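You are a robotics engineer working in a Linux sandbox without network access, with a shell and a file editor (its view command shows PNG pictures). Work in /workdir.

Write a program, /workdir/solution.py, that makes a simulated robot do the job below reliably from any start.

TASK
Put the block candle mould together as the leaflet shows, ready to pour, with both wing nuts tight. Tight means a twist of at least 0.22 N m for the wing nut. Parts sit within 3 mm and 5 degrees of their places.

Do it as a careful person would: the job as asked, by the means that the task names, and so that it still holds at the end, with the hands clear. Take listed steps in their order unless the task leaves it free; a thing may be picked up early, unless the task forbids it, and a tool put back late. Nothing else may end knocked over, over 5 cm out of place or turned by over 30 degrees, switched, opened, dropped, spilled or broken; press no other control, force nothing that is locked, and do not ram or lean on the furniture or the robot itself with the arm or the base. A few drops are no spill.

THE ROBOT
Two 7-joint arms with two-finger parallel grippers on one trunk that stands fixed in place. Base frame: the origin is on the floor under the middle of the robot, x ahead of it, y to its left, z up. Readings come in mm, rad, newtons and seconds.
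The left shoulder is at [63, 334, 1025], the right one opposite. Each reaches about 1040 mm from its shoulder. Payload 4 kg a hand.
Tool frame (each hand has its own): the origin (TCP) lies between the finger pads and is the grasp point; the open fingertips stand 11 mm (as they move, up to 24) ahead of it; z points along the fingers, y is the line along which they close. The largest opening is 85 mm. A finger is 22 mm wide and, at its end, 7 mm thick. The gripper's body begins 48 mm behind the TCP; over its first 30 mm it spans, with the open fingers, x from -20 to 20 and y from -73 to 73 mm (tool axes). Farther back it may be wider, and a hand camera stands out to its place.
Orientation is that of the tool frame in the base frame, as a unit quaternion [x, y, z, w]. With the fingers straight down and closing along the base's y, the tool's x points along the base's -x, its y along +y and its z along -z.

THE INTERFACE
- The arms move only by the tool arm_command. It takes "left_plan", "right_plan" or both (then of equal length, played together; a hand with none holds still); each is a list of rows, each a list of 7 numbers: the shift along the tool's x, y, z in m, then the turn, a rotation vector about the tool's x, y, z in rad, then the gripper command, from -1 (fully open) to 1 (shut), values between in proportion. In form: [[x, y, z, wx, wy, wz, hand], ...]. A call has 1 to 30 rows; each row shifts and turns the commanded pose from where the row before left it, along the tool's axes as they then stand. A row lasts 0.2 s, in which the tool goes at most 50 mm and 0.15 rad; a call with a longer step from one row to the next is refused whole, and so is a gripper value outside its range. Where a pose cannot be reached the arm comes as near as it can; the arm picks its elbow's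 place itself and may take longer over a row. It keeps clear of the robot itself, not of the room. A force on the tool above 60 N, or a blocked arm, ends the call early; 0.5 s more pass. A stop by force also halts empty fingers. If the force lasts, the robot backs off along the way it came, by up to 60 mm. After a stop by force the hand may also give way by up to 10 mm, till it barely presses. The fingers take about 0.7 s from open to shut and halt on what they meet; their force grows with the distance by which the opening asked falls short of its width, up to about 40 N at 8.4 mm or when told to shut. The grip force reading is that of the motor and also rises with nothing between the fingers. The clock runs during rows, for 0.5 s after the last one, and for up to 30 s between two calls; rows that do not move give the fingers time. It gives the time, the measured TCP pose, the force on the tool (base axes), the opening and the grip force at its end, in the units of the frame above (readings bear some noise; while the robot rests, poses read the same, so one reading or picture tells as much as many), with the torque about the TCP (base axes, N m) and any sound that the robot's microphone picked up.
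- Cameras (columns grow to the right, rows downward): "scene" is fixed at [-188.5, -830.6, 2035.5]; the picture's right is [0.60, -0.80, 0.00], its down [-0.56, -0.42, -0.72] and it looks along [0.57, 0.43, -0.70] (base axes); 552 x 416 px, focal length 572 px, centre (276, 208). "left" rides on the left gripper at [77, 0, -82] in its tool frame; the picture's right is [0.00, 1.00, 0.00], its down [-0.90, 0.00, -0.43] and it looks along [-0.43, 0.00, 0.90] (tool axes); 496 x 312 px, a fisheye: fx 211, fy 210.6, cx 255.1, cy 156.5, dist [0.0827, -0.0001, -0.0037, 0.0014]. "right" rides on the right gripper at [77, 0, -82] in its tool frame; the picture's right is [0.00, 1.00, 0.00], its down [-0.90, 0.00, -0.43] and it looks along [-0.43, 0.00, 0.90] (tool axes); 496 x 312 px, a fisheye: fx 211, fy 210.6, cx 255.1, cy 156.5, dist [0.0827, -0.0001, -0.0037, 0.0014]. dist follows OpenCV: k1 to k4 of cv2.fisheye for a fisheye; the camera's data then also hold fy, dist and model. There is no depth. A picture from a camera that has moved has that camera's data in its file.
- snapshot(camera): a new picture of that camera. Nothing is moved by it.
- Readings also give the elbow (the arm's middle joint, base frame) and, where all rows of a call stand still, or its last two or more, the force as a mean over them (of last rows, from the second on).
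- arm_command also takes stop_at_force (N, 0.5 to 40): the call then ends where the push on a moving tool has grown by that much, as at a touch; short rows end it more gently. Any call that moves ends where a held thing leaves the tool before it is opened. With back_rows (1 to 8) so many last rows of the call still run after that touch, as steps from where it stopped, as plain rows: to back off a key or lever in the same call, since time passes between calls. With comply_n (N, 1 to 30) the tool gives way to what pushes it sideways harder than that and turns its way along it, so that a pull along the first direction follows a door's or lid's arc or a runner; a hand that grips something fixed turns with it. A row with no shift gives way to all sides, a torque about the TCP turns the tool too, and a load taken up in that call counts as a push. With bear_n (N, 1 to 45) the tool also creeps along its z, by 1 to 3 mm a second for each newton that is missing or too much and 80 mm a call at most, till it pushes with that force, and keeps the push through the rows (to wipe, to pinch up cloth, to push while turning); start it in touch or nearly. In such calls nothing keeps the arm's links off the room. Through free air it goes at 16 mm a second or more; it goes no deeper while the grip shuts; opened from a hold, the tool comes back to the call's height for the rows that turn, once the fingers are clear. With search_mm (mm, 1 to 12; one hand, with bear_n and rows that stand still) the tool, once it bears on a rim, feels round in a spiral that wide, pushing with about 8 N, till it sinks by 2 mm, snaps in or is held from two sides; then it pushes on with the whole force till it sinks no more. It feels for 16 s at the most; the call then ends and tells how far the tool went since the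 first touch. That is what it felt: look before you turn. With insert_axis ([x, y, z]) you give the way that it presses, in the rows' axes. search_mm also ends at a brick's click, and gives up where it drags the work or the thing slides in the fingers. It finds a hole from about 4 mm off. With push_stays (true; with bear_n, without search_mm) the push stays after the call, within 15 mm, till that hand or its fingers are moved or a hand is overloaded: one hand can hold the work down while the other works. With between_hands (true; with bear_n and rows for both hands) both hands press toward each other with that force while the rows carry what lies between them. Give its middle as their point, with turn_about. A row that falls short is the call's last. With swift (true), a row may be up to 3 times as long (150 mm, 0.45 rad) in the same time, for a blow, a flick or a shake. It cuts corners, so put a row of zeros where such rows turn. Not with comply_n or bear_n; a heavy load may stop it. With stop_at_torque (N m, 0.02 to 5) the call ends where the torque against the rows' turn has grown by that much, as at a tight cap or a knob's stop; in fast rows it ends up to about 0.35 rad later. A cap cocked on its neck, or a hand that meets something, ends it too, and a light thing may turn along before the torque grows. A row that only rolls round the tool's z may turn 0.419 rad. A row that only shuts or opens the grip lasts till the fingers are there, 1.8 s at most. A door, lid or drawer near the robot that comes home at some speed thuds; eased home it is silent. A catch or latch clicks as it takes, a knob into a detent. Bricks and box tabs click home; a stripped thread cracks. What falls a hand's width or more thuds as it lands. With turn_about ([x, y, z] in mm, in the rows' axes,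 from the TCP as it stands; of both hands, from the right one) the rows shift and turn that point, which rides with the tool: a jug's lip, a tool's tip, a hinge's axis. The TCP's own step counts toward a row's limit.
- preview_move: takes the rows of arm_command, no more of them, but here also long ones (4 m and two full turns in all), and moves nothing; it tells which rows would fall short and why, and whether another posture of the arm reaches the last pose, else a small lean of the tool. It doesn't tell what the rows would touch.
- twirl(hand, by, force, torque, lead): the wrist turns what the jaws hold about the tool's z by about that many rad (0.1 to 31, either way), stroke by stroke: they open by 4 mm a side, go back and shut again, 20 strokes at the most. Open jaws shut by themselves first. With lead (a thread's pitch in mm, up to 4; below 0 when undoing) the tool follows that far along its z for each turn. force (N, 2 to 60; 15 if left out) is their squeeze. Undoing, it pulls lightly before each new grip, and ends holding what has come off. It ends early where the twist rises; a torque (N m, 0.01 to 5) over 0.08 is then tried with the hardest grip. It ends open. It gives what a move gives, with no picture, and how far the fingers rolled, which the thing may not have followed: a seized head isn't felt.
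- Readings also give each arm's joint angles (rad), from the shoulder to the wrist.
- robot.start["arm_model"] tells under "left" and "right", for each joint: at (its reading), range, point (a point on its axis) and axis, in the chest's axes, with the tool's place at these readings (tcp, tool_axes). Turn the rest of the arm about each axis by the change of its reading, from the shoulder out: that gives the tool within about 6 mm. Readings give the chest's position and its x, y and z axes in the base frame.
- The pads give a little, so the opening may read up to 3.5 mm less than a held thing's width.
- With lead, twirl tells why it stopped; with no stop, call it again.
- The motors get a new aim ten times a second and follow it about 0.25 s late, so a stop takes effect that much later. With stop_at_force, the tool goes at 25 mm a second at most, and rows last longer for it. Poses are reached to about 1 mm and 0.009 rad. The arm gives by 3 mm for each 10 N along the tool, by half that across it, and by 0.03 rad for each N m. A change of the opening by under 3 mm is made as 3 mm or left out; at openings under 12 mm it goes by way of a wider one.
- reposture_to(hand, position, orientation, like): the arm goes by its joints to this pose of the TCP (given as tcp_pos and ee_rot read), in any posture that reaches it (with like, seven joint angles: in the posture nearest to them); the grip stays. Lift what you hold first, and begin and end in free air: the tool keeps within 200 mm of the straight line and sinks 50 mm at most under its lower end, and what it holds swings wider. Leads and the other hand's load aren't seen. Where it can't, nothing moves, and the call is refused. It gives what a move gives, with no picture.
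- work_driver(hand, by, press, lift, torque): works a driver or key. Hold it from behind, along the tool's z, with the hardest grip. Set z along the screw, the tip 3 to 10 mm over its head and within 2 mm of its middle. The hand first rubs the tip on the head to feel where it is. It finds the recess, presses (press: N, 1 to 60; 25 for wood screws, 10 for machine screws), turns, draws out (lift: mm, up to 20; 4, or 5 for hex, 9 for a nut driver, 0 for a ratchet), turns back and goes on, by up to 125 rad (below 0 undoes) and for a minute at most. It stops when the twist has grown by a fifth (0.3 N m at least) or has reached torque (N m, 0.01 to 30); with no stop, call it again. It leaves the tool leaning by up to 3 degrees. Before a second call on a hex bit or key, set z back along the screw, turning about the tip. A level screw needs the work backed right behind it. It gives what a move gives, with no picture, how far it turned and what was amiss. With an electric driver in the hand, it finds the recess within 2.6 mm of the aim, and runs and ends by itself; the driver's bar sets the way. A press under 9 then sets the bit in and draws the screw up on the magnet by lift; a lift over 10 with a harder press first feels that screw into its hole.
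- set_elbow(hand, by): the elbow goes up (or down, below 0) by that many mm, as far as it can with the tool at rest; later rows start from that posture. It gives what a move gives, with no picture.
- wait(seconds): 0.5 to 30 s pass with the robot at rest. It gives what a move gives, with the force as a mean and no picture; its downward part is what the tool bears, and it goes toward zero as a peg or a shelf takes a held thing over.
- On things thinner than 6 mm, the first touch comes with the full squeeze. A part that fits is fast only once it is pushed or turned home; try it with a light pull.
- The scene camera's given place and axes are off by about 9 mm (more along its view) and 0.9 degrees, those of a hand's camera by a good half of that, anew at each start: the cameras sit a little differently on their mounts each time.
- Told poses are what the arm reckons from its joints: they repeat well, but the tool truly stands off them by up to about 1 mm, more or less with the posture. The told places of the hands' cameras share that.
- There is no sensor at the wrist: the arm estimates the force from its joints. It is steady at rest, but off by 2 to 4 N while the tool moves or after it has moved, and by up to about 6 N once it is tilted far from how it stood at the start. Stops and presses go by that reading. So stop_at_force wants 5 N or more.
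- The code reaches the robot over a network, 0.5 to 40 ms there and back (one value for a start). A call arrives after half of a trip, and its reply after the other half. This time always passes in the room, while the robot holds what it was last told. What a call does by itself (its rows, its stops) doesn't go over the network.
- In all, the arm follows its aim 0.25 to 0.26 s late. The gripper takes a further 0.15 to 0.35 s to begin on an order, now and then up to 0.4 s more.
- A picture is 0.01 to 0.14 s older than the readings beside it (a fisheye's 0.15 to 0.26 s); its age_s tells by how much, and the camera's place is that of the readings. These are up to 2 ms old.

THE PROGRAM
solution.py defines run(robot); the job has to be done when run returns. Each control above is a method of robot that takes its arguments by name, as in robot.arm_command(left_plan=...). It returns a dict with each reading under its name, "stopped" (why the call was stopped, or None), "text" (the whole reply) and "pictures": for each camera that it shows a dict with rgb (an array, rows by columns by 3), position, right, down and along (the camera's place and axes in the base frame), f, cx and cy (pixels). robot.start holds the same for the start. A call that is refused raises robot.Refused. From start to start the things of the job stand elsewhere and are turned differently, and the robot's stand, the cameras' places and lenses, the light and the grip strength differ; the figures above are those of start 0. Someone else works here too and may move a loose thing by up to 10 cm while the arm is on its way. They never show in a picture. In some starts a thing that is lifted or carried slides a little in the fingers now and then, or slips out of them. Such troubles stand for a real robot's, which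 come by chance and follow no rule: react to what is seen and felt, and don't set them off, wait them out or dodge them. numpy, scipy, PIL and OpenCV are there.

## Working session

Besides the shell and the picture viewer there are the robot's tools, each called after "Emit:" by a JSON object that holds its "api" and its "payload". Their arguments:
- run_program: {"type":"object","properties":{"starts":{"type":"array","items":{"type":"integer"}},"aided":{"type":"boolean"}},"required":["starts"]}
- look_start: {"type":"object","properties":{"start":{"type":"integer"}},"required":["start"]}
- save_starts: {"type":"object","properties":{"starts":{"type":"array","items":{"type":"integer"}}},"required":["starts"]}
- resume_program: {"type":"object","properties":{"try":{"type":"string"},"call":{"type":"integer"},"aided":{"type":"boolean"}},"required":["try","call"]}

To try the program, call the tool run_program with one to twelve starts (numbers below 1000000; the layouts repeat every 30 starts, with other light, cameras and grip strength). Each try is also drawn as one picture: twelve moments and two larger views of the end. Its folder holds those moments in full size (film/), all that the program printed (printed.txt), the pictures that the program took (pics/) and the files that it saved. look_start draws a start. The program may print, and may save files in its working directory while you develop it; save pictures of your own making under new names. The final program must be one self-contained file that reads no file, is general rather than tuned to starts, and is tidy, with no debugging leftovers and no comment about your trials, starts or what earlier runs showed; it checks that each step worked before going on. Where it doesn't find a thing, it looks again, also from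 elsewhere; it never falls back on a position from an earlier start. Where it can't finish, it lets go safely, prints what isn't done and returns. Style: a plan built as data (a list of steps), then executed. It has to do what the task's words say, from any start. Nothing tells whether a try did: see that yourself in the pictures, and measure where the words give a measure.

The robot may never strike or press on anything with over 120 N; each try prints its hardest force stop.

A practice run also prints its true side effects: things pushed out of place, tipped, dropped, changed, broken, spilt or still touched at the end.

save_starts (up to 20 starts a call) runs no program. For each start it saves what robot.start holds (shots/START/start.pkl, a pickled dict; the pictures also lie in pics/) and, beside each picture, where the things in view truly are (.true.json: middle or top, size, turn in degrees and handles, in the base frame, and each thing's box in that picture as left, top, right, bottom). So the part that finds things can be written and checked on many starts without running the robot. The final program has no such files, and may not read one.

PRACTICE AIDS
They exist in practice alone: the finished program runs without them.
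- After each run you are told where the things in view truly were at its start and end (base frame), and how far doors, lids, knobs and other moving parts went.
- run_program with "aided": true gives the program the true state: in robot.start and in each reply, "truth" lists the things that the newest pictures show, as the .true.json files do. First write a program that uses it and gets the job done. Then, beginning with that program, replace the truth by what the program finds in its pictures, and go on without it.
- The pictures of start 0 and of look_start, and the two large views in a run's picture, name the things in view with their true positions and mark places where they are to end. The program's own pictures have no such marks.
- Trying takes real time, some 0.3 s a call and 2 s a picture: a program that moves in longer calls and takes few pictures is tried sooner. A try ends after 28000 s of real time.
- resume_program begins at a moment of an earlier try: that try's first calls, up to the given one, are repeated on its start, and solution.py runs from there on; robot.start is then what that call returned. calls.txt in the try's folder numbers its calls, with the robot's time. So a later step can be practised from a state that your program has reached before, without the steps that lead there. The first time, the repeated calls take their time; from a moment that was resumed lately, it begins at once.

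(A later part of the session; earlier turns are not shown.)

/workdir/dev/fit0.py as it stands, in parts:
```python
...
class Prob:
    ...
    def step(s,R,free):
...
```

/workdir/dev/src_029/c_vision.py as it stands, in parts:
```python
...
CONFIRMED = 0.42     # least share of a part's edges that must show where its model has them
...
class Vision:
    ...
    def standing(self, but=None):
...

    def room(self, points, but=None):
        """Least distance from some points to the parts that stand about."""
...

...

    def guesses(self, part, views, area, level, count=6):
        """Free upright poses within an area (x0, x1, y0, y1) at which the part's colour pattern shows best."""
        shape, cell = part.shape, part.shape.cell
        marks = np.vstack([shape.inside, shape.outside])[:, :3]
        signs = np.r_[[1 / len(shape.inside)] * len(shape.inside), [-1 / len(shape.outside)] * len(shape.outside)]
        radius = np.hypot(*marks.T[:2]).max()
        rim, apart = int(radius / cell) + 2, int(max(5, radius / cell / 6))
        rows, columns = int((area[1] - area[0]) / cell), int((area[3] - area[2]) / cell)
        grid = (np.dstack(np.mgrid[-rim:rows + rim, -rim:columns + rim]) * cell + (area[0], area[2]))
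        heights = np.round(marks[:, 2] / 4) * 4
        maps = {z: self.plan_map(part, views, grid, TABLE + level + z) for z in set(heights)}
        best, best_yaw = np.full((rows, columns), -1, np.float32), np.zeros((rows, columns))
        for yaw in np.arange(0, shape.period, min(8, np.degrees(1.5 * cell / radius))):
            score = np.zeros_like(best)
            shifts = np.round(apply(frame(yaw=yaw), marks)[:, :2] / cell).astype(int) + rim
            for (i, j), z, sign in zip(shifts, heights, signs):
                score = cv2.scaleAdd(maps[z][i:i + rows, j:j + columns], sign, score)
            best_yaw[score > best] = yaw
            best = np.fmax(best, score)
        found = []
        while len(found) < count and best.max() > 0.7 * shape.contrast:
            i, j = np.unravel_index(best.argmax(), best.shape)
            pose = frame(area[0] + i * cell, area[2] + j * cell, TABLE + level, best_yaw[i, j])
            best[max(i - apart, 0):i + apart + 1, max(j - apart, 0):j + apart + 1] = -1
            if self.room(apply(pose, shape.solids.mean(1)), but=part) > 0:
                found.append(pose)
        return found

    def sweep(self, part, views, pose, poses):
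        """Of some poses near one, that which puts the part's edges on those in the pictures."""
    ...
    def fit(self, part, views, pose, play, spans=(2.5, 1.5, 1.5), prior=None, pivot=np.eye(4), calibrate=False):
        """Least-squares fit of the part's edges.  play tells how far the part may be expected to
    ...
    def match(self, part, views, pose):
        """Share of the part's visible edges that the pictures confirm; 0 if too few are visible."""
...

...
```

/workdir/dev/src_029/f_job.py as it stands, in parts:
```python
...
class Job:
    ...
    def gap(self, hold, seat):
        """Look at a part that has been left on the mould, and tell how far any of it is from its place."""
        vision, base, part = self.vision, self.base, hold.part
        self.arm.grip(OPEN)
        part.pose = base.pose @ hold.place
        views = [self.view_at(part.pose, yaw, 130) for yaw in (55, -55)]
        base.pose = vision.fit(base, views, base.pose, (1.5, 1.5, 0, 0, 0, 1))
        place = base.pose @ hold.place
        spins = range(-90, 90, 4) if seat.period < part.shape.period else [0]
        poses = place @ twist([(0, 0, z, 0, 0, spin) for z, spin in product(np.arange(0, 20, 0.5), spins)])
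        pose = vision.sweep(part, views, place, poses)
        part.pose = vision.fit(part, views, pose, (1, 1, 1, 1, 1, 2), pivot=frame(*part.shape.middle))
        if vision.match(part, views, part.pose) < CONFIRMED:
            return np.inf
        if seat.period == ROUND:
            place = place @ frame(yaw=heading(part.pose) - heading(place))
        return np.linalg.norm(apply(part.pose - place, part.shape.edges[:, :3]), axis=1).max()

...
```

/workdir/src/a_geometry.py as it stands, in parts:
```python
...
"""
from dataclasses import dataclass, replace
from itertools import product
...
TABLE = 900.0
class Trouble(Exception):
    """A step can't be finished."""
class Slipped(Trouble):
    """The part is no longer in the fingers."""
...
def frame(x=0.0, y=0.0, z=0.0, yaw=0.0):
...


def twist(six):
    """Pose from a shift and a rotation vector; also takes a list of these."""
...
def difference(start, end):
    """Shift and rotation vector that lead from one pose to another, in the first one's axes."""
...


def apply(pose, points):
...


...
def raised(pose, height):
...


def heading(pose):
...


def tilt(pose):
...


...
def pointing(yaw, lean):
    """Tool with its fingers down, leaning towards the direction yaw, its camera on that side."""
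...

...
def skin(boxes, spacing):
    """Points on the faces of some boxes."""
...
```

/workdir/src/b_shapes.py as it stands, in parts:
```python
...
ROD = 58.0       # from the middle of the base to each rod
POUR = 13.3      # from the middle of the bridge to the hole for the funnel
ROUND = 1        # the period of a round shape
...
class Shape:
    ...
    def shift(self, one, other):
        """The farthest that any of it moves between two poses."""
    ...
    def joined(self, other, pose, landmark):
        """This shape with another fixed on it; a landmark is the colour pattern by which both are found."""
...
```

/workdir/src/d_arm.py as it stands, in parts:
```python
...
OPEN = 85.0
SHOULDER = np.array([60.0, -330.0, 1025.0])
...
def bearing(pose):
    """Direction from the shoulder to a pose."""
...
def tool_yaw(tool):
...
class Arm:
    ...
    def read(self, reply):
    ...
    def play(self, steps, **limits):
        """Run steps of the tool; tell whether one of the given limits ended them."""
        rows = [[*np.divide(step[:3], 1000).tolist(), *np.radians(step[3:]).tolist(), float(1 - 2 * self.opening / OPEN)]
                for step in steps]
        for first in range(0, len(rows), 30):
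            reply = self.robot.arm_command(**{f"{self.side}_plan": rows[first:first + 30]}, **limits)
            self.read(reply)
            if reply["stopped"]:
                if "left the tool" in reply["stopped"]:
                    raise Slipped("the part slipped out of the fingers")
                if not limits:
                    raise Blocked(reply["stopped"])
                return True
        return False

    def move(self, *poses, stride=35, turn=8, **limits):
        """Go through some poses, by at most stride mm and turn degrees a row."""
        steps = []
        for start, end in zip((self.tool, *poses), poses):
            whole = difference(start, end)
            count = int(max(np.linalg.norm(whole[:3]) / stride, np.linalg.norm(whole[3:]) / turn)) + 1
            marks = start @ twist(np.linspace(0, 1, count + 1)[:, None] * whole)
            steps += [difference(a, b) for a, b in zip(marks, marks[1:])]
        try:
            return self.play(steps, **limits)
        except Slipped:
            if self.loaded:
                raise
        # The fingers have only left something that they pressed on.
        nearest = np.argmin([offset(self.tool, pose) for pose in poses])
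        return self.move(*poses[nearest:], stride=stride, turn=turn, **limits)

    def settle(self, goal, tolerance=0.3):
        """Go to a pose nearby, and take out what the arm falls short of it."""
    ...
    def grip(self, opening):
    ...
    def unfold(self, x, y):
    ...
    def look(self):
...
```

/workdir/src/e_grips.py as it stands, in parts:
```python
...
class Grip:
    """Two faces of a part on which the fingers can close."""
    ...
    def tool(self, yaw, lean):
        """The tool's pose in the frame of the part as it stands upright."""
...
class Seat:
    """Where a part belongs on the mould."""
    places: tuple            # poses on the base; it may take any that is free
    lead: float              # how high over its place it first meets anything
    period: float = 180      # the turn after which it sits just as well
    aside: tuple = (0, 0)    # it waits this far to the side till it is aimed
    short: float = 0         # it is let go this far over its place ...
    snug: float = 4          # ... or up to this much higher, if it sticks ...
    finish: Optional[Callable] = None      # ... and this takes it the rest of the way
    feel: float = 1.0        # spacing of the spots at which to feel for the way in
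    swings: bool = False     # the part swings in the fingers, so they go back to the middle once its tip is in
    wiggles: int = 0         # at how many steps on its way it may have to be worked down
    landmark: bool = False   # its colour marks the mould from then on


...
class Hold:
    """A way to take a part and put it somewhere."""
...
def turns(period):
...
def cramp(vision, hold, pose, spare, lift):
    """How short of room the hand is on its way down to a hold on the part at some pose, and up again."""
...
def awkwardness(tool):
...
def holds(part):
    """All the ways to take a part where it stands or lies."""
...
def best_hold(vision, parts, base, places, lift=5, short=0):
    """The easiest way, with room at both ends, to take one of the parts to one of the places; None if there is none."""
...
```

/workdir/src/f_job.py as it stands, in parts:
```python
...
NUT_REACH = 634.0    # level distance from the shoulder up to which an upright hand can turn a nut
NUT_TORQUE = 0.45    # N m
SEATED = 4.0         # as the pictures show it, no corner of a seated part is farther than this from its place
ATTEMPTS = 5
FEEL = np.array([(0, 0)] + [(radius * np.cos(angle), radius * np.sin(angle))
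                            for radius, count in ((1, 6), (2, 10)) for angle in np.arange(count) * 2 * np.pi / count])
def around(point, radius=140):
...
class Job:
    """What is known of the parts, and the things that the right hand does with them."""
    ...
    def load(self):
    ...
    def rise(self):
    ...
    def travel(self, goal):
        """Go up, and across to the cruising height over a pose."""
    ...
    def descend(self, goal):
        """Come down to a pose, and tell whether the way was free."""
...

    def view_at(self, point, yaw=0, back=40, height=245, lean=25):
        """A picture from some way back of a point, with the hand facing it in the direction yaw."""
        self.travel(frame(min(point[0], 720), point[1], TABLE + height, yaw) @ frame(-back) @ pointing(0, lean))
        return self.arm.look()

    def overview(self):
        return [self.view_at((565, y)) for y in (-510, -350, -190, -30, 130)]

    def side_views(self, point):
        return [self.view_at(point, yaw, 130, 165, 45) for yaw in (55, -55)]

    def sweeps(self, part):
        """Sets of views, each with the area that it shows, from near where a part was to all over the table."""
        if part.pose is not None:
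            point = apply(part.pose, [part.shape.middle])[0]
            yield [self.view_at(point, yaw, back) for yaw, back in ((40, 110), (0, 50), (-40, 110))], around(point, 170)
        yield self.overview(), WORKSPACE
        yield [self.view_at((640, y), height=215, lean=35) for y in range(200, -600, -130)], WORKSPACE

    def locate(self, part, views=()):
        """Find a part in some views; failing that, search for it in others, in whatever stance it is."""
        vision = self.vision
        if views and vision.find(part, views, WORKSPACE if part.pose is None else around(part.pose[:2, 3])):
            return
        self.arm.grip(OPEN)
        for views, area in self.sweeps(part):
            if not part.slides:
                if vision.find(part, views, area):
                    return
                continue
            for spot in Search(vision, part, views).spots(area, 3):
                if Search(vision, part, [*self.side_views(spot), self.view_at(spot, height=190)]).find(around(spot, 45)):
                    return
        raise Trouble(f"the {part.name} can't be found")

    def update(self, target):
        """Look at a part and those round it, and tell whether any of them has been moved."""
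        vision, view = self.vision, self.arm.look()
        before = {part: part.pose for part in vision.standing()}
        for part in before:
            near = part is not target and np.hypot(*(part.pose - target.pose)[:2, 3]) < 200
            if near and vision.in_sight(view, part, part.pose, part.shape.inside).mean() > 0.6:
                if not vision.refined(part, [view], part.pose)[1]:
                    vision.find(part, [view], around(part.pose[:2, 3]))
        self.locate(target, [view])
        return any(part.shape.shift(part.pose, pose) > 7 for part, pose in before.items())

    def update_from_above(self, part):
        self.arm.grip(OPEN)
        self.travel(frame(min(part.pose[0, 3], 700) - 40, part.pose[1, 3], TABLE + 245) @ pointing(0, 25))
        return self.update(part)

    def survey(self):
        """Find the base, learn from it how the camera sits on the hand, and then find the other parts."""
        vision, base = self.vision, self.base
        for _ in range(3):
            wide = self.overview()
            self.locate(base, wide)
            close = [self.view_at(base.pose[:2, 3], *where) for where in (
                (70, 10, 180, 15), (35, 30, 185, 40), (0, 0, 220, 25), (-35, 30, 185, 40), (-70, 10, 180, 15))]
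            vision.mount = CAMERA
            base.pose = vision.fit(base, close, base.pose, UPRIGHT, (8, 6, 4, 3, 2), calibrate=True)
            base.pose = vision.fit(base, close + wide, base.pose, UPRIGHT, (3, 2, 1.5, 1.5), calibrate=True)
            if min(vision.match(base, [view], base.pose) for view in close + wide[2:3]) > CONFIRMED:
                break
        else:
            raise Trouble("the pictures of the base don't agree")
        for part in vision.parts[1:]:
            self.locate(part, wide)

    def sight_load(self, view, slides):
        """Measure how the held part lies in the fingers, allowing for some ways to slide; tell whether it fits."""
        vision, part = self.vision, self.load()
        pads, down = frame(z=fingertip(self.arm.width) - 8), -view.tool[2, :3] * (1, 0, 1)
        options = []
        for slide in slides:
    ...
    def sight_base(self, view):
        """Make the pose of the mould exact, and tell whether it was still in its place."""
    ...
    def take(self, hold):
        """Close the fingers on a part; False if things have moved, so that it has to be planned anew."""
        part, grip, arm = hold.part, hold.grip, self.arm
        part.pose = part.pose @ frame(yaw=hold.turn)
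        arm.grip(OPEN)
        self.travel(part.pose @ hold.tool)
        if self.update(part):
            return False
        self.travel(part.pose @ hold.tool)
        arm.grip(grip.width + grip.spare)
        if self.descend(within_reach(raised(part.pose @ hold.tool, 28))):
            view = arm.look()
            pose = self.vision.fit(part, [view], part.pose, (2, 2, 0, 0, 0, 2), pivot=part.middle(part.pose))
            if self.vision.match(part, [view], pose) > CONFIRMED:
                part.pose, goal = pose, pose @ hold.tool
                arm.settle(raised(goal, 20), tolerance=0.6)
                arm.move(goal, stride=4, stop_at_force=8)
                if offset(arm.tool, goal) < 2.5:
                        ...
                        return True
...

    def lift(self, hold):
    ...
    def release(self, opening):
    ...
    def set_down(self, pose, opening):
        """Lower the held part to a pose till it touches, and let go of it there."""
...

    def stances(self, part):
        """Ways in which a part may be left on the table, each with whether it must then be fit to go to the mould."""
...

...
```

```bash
cd /workdir && cat > dev/ed.py <<'EOF'
"""tiny editor: edit(path); sub(a,b); between(a,b,new); edit(None) saves"""
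path=None
def edit(p):
    global s,path
    if path: open(path,'w').write(s)
    path=p
    if p: s=open(p).read()
def sub(a,b):
    global s
    assert s.count(a)==1,(s.count(a),a);s=s.replace(a,b)
def between(a,b,new):
    global s
    i=s.index(a);j=s.index(b,i) if b else len(s);s=s[:i]+new+s[j:]
EOF
PYTHONPATH=dev python3 - <<'EOF'
from ed import *
edit('src/c_vision.py')
sub("def guesses(self, part, views, area, count=6):","def guesses(self, part, views, area, level, count=6):")
sub("TABLE + part.level + z","TABLE + level + z");sub("TABLE + part.level, best_yaw","TABLE + level, best_yaw")
sub("        poses = [] if part.leans() else self.guesses(part, views, area)\n","        level = part.level if part.pose is None else part.pose[2, 3] - TABLE\n        poses = [] if part.leans() else self.guesses(part, views, area, level)\n")
sub("area, 2)]\n        pose, merit","area, part.level, 2)]\n        pose, merit")
edit('src/d_arm.py')
sub('''                    raise Slipped("the part slipped out of the fingers")''','''                    self.loaded = False
                    raise Slipped("the part slipped out of the fingers")''')
sub('''        steps = []
        for start, end in zip((self.tool''','''        steps, loaded = [], self.loaded
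        for start, end in zip((self.tool''')
sub("            if self.loaded:\n                raise","            if loaded:\n                raise")
edit('src/e_grips.py')
sub("    feel: float = 1.0 ","    drops: float = 0         # it drops this last bit by itself, so the fingers need no room there\n    feel: float = 1.0 ")
edit('src/f_job.py')
between("    def view_at(","    def overview(",'''    def view_at(self, point, yaw=0, back=40, height=245, lean=25):
        """A picture from some way back of a point, with the hand facing it in the direction yaw."""
        goal = frame(*point[:2], TABLE + height, yaw) @ frame(-back) @ pointing(0, lean)
        goal[0, 3] = min(goal[0, 3], 700)
        self.travel(goal)
        return self.arm.look()

''')
sub("self.view_at(point, yaw, 130, 165, 45) for yaw in (55, -55)]","self.view_at(point, bearing(frame(*point)) + yaw, 130, 165, 45) for yaw in (55, -55)]")
sub('''            point = apply(part.pose, [part.shape.middle])[0]
            yield [self.view_at(point, yaw, back) for yaw, back in ((40, 110), (0, 50), (-40, 110))], around(point, 170)''',
'''            point = apply(part.pose, [part.shape.middle])[0]
            yield [self.view_at(point, bearing(part.pose) + yaw, back)
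                   for yaw, back in ((-45, 120), (0, 60), (45, 120))], around(point, 170)''')
between("    def update_from_above(","    def survey(","")
sub('''            self.locate(part, wide)

    def sight_load''','''            try:
                self.locate(part, wide)
            except Trouble:
                if part.grips:
                    raise

    def sight_load''')
between("    def stances(",None,'''    def let_go(self):
        """Put back what is still held and take the hand up; return the part that was last in it, if any."""
        part, opening = self.load(), max(self.arm.opening, self.arm.width + 12)
        if part and self.arm.loaded:
            self.set_down(self.origin, opening)
        elif part:
            self.release(opening).pose[2, 3] = TABLE
        elif self.arm.opening < self.arm.width - 3:
            self.arm.grip(opening)
        self.rise()
        return part

    def stances(self, part):
        """Groups of ways to leave a part on the table, from upright to as it lies."""
        yaws = [frame(yaw=heading(self.base.pose) + yaw) for yaw in (0, 90, 180, 270)]
        if part.stands:
            yield yaws
        for tip in (20, 90)[not part.stands:]:
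            if tilt(part.pose) > tip + 45:
                yield [yaw @ twist([0, 0, 0, sign * tip, 0, 0]) for yaw, sign in product(yaws, (1, -1))]
        if tilt(part.pose) > 45:
            top = np.degrees(np.arctan2(part.pose[1, 2], part.pose[0, 2]))
            yield [frame(yaw=yaw - top) @ part.pose for yaw in (150, 180, 210)]

    def free_poses(self, part, stances, count=40):
        """Poses in some stances on the free part of the table, the handiest first."""
        points, poses = skin(part.shape.solids, 8), []
        spots = sorted(product(range(545, 700, 30), range(-150, 200, 30)),
                       key=lambda spot: np.hypot(spot[0] - 580, spot[1] - self.base.pose[1, 3] - 180))
        for spot, stance in product(spots, stances):
            placed = apply(stance, points)
            pose = frame(*spot - placed[:, :2].mean(0), TABLE - placed[:, 2].min()) @ stance
            if len(poses) < count and self.vision.room(apply(pose, points), but=part) >= 20:
                poses.append(pose)
        return poses

    def make_room(self, parts, onward):
        """Move a part that can't go to the mould as it is to a free spot, in a stance that is nearer to that."""
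        for part in parts:
            for stances in self.stances(part):
                poses = [pose for pose in self.free_poses(part, stances)
                         if tilt(pose) > 1 or onward([replace(part, pose=pose)])]
                hold = best_hold(self.vision, [part], np.eye(4), poses)
                if hold:
                    if self.take(hold):
                        self.lift(hold)
                        self.set_down(hold.place, hold.grip.width + hold.grip.spare)
                        self.locate(part)
                    return
        raise Trouble(f"there is no room to take the {parts[0].name}")

    # ---- fitting

    def aim(self, hold, seat):
        """Bring the held part over its place, correcting the way by what the camera shows; tell whether that worked."""
        part = hold.part

        def hover():
            return self.base.pose @ hold.place @ frame(*seat.aside, seat.lead + 10) @ np.linalg.inv(part.pose)

        self.travel(hover())
        view = self.arm.look()
        if not (self.sight_load(view, part.slides) and self.sight_base(view)):
            return False
        self.travel(hover())
        if not self.descend(hover()):
            return False
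        for _ in range(4):
            view = self.arm.look()
            if not (self.sight_load(view, part.slides[:1]) and self.sight_base(view)):
                return False
            error = difference(self.arm.tool, hover())
            if np.linalg.norm(error[:3]) < 2 and np.linalg.norm(error[3:]) < 1.5:
                return True
            self.arm.settle(hover())
        return False

    def lower(self, hold, seat, spots):
        """Lower the held part into its place, trying some spots round it if it is stopped short."""
        arm, place, grasp = self.arm, self.base.pose @ hold.place, np.linalg.inv(hold.part.pose)
        goal, height = place @ grasp, seat.lead + 2
        if any(seat.aside):
            arm.move(place @ frame(*seat.aside, height) @ grasp, stride=4)
        for spot in spots:
            shifted = frame(*spot * seat.feel) @ goal
            arm.settle(raised(shifted, height))
            way = [raised(shifted, height - 15), goal] if seat.swings and height > 40 else [shifted]
            arm.move(*way[:-1], raised(way[-1], seat.short - 1.5), stride=2, stop_at_force=6)
            for wiggle in range(seat.wiggles + 1):
                if wiggle:
                    arm.wiggle()
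                gap = (arm.tool - goal)[2, 3]
                if gap < seat.short + seat.snug:
                    return True
            height = gap + 3
            arm.move(raised(arm.tool, 3))
        return False

    def insert(self, hold, seat):
        """Put the held part in its place and let go of it; False if it doesn't go in and is still held."""
        for count in (1, 7, 7, 17):
            aimed = self.aim(hold, seat)
            try:
                done = aimed and self.lower(hold, seat, FEEL[:1 if seat.wiggles else count])
            except Slipped:
                done = True      # it is left on its way in; the check that follows tells whether it sits
            if done:
                self.release(hold.grip.width + hold.grip.slack)
                return True
        return False

    def bring(self, parts, places, seat):
        """Take one of the parts to one of the places and leave it there; return the hold by which that went."""
        def onward(parts):
            ready = [part for part in parts if not (part.leans() and part.stands)]
            return best_hold(self.vision, ready, self.base.pose, places,
                             seat.lead - seat.short + 5, seat.short + seat.drops)

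        for _ in range(3 * ATTEMPTS):
            with suppress(Slipped, Blocked):
                lost = self.let_go()
                if lost:
                    self.locate(lost)
                hold = onward(parts)
                if hold is None:
                    self.arm.grip(OPEN)
                    if not any([self.update(part, self.view_at(part.pose[:2, 3])) for part in parts]):
                        self.make_room(parts, onward)
                elif self.take(hold):
                    self.lift(hold)
                    if self.insert(hold, seat):
                        return hold
        raise Trouble(f"the {parts[0].name} can't be brought to its place")

    def gap(self, hold, seat):
        """Look at a part that has been left on the mould, and tell how far any of it is from its place."""
        vision, base, part = self.vision, self.base, hold.part
        self.arm.grip(OPEN)
        part.pose = base.pose @ hold.place
        views = self.side_views(part.pose[:2, 3])
        base.pose = vision.fit(base, views, base.pose, (1.5, 1.5, 0, 0, 0, 1))
        place = base.pose @ hold.place
        spins = range(-90, 90, 4) if seat.period < part.shape.period else [0]
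        poses = place @ twist([(0, 0, z, 0, 0, spin) for z, spin in product(np.arange(0, 20, 0.5), spins)])
        pose = vision.sweep(part, views, place, poses)
        part.pose = vision.fit(part, views, pose, (1, 1, 1, 1, 1, 2), pivot=part.middle(pose))
        if seat.period == ROUND:
            place = place @ frame(yaw=heading(part.pose) - heading(place))
        return part.shape.shift(part.pose, place) if vision.match(part, views, part.pose) > CONFIRMED else np.inf

    def seated(self, hold, seat):
        """Take a part that has been left on the mould the rest of its way, and tell whether it then sits."""
        finished = seat.finish is None
        for _ in range(ATTEMPTS):
            with suppress(Slipped, Blocked):
                self.let_go()
                gap = self.gap(hold, seat)
                if finished or gap == np.inf:
                    return gap < SEATED
                finished = seat.finish(self, hold)
        return False

    def put(self, name, seat):
        """Put a part of this name in a free place of its seat, and from then on treat it as a piece of the mould."""
        parts = [part for part in self.vision.parts if part.name == name]
        free = [place for place in seat.places if not any(np.allclose(place, taken) for taken in self.filled)]
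        for _ in range(ATTEMPTS):
            hold = self.bring(parts, [place @ frame(yaw=turn) for place in free for turn in turns(seat.period)], seat)
            if self.seated(hold, seat):
                part, place = hold.part, hold.place
                self.filled.append(min(free, key=lambda option: np.abs(option - place).sum()))
                if seat.period == ROUND:
                    place = place @ frame(yaw=heading(part.pose) - heading(self.base.pose @ place))
                self.base.shape = self.base.shape.joined(part.shape, place, seat.landmark)
                self.vision.parts.remove(part)
                return
            self.locate(hold.part)
        raise Trouble(f"the {name} doesn't stay in its place")

    def press(self, goal, opening):
        """Push down with the fingertips till the tool is at a pose, and tell whether it got there."""
        arm = self.arm
        arm.grip(opening)
        self.travel(goal)
        if self.descend(raised(goal, 18)):
            arm.settle(raised(goal, 18))
            for depth in (3, 4, 6, 8, 10, 12):
                if arm.move(raised(goal, -depth), stride=2, stop_at_force=40) or (arm.tool - goal)[2, 3] < 0:
                    break
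        gap = (arm.tool - goal)[2, 3]
        arm.move(raised(arm.tool, 10), stride=3)
        self.rise()
        return -4 < gap < 1.8

    def press_seal(self, hold):
        """Push the seal home with a fingertip on each of two opposite corners, so that it stays level."""
        place, pusher = self.base.pose @ hold.place, Grip(64, 12, 13, (0,), (50, 130, 230, 310))
        best = min((Hold(hold.part, pusher, 0, pusher.tool(yaw, 0)) for yaw in pusher.yaws),
                   key=lambda option: awkwardness(place @ option.tool) + cramp(self.vision, option, place, 0, 0))
        return self.press(place @ best.tool, pusher.width)

    def press_half(self, hold):
        """Push a half home with shut fingers on the wall by which it was held."""
        return self.press(raised(self.base.pose @ hold.place @ hold.tool, hold.grip.top - hold.grip.low), 0)

    def tighten(self, hold):
        """Run a nut down its stud by half turns of the upright hand, and tell whether it has got tight."""
        arm, nut, place = self.arm, hold.part, self.base.pose @ hold.place
        hub = frame(*place[:3, 3]) @ Grip(14, 2, 10, ()).tool(0, 0)
        last = bearing(hub) - 90
        yaw = last + 10 + (heading(nut.pose) - last - 10) % 180
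        height, stops = np.clip((nut.pose - place)[2, 3], 0, 6), 0

        def at(yaw, height):
            return frame(*hub[:2, 3], hub[2, 3] + height) @ pointing(yaw, 0)

        arm.grip(44)
        self.travel(at(yaw, height))
        if not self.descend(at(yaw, height + 16)):
            return False
        arm.settle(at(yaw, height + 16))
        arm.move(at(yaw, height), stride=4, stop_at_force=8)
        for _ in range(24):
            arm.settle(at(yaw, height), tolerance=0.6)
            arm.grip(0)
            if abs(arm.width - 14) > 3:
                return False
            turn = yaw - last
            count = int(turn / (11 if height < 1.6 else 22)) + 1
            stopped = arm.play([[0, 0, turn / 360 / count, 0, 0, turn / count]] * count, stop_at_torque=NUT_TORQUE)
            reached = last + (tool_yaw(arm.tool) - last + 45) % 360 - 45
            height, stops = max(height - (yaw - reached) / 360, 0), (stops + 1) * stopped
            arm.grip(44)
            if stops == 2:
                return True
            yaw = reached + 180 * (reached < last + 40)
            arm.play([[0, 0, 0, 0, 0, (reached - yaw) / 8]] * 8)
        return False

    def draw_near(self):
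        """Slide the base nearer by a rod if that is too far away to turn a nut on."""
        base = self.base
        for _ in range(2 * ATTEMPTS):
            rods = {x: (base.pose @ (x, 0, 0, 1))[:2] - SHOULDER[:2] for x in (-ROD, ROD)}
            x, way = max(rods.items(), key=lambda rod: np.hypot(*rod[1]))
            excess = np.hypot(*way) - NUT_REACH
            if excess < 0:
                return
            options = [replace(hold, cost=hold.cost + cramp(self.vision, hold, base.pose, hold.grip.spare, 0))
                       for hold in holds(base) if hold.grip.at[0] == x and not hold.turn]
            hold = min(options, key=lambda option: option.cost, default=None)
            if hold is None or hold.cost == np.inf:
                break
            with suppress(Slipped, Blocked):
                if self.take(hold):
                    pull = frame(*-way * min(excess + 3, 25) / np.hypot(*way))
                    self.arm.move(pull @ self.arm.tool, stride=3, stop_at_force=35)
            self.let_go()
            self.locate(base)
        raise Trouble("the base stands too far away")

    def get_ready(self):
        self.left_arm.unfold(330, 400)
        self.arm.unfold(450, -330)

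    def withdraw(self):
        self.let_go()
        self.travel(frame(450, -330, TABLE + 300) @ pointing(0, 0))


# -------------------------------------------------------------------------- plan

SEAL = Seat((frame(z=16),), lead=17, short=17.5, finish=Job.press_seal, landmark=True)
HALF = Seat((frame(z=20), frame(z=20, yaw=180)), lead=12, period=360, aside=(4, 0), snug=6, feel=0.9,
            finish=Job.press_half)
WIDE_BAND = Seat((frame(z=48),), lead=34, snug=10, landmark=True)
NARROW_BAND = Seat((frame(z=82),), lead=28, snug=10, landmark=True)
BRIDGE = Seat((frame(z=110),), lead=23, period=360, snug=2.5, wiggles=4)
NUT = Seat((frame(-ROD, z=120), frame(ROD, z=120)), lead=13, period=ROUND, short=6, snug=5.5, feel=0.8,
           finish=Job.tighten)
PIN = Seat((frame(z=23),), lead=97, period=ROUND, aside=(0, 5), snug=8, drops=7, feel=1.5, swings=True)
FUNNEL = Seat((frame(POUR, z=106),), lead=14, period=ROUND, snug=10, feel=2)

PLAN = [
    ("unfold the arms", Job.get_ready),
    ("find the parts", Job.survey),
    ("put the seal over the boss", Job.put, "seal", SEAL),
    ("stand the first half in the seal", Job.put, "half", HALF),
    ("stand the second half in the seal", Job.put, "half", HALF),
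    ("slide the wide band on", Job.put, "wide band", WIDE_BAND),
    ("slide the narrow band on", Job.put, "narrow band", NARROW_BAND),
    ("have the studs within reach", Job.draw_near),
    ("lay the bridge on the studs", Job.put, "bridge", BRIDGE),
    ("screw the first wing nut tight", Job.put, "nut", NUT),
    ("screw the second wing nut tight", Job.put, "nut", NUT),
    ("push the wick pin in", Job.put, "pin", PIN),
    ("set the funnel in", Job.put, "funnel", FUNNEL),
]


def run(robot):
    job = Job(robot)
    for index, (_, action, *arguments) in enumerate(PLAN):
        try:
            action(job, *arguments)
        except (Trouble, robot.Refused) as trouble:
            print(f"Stopped, as {trouble}. Not done:", "; ".join(step[0] for step in PLAN[index:]))
            break
    else:
        print("The mould is ready to pour.")
    try:
        job.withdraw()
    except (Trouble, robot.Refused) as trouble:
        print(f"The hand is not clear, as {trouble}.")
''')
sub('''    def update(self, target):
        """Look at a part and those round it, and tell whether any of them has been moved."""
        vision, view = self.vision, self.arm.look()
        before = {part: part.pose for part in vision.standing()}''','''    def update(self, target, view):
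        """Check a part and those round it in a view, and tell whether any of them has been moved."""
        vision, before = self.vision, {part: part.pose for part in self.vision.standing()}''')
sub("if self.update(part):","if self.update(part, arm.look()):")
sub('''        self.arm.grip(OPEN)
        part.pose = base.pose @ hold.place
''','''        part.pose = base.pose @ hold.place
        self.rise()
        self.arm.grip(OPEN)
''')
edit('src/a_geometry.py')
sub("from dataclasses","from contextlib import suppress\nfrom dataclasses")
edit(None)
EOF
cat dev/t5.py dev/t7.py; ./build.sh
```

```text
import sys,time;sys.path.insert(0,'/workdir/dev')
from off import *
from kin import truth
N={'base':'mould base','leaflet':'leaflet','seal':'mould seal','wide band':'wide clamp band','narrow band':'narrow clamp band','half':'mould half','bridge':'mould bridge','funnel':'filling funnel','nut':'wing nut','pin':'wick pin'}
SE=[('seal',[frame(z=31)],1,180),('half',[frame(z=20),frame(z=20,yaw=180)],12,360),('half',[frame(z=20),frame(z=20,yaw=180)],12,360),('wide band',[frame(z=48)],34,180),('narrow band',[frame(z=82)],28,180),('drag',0,0,0),('bridge',[frame(z=110)],23,360),
 ('nut',[frame(ROD,z=126),frame(-ROD,z=126)],7,1),('nut',[frame(ROD,z=126),frame(-ROD,z=126)],7,1),('pin',[frame(z=23)],97,1),('funnel',[frame(POUR,z=106)],14,1)]
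for s in range(30):
    t0=time.time();T=list(truth(s));parts=kit()
    for p in parts:
        c=[t for t in T if t['name']==N[p.name]]
        if c: T.remove(c[0]);p.pose=tpose(c[0])
    V=Vision(parts);base=parts[0];filled=[];out=[]
    for n,places,lead,per in SE:
        if n=='drag':
            d=[np.hypot(*((base.pose@frame(x))[:2,3]-SHOULDER[:2])) for x in (-ROD,ROD)]
            if max(d)>630:
                g=base.grips[int(np.argmax(d))];hs=[h for h in holds(base) if h.grip is g and h.turn==0]
                for h in hs: h.cost+=cramp(V,h,base.pose,h.grip.spare,0)
                h=min(hs,key=lambda h:h.cost);out.append(f'DRAG{np.round(d)} {h.cost:.0f} y{tool_yaw(base.pose@h.tool):.0f} l{180-tilt(h.tool):.0f}');base.pose=frame(630-max(d))@base.pose
            continue
        c=[p for p in parts if p.name==n and p.pose is not None]
        if not c: out.append('-');continue
        pl=[q@frame(yaw=t) for q in places for t in turns(per) if not any(np.allclose(q,f) or (per==1 and offset(q,f)<1) for f in filled)]
        h=best_hold(V,c,base.pose,pl,lead)
        if h is None: out.append(n.upper()+'!!');parts.remove(c[0]);continue
        out.append(f'{n[:3]} g{list(h.part.grips).index(h.grip)} l{180-tilt(h.tool):.0f} c{h.cost:.0f}')
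        filled.append(h.place);parts.remove(h.part);base.shape=base.shape.joined(h.part.shape,frame(z=16) if n=='seal' else frame(z=-6)@h.place if n=='nut' else h.place,False)
    print(s,'|'.join(out),round(time.time()-t0,1))
"""survey test: order of parts"""
import sys;sys.path.insert(0,'/workdir/dev')
from sv import *
mounts=pickle.load(open('dev/mounts.pkl','rb'))
def sets():
    for s in (102,105,109):
        yield s,[loadview(f'runs/017_start{s}/sv{i}.pkl') for i in range(5)],*mounts[s]
    for run,n in (('018_start0',24),('018_start4',11)):
        V,_=scene(run,n);yield run,[scene(run,k)[1] for k in range(1,6)],V.mount,V.parts[0].pose
N={'nut':'wing nut','pin':'wick pin'}
for s,sv,mount,bp in sets():
    T=truths(sv);K=kit();V=Vision(K);V.mount=mount;K[0].pose=bp;out=[]
    order=[p for p in K if p.name not in('base','nut','pin')]+[p for p in K if p.name=='pin']+[p for p in K if p.name=='nut']
    for p in order:
        if p.name in N:
            c=[]
            for g in V.guesses(p,sv,WORKSPACE,p.levels[0]):
                pose,m=V.refined(p,sv,g)
                e=err(p,pose,T,N[p.name]) if N[p.name] in T else [99]*4
                if m: c.append((m,np.hypot(*e[:2])))
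            c.sort(reverse=True);out.append(p.name+' '+' '.join('%.1f(%.0f)'%x for x in c[:4]))
        V.find(p,sv,WORKSPACE)
    print(s,' | '.join(out))
1588 solution.py
```

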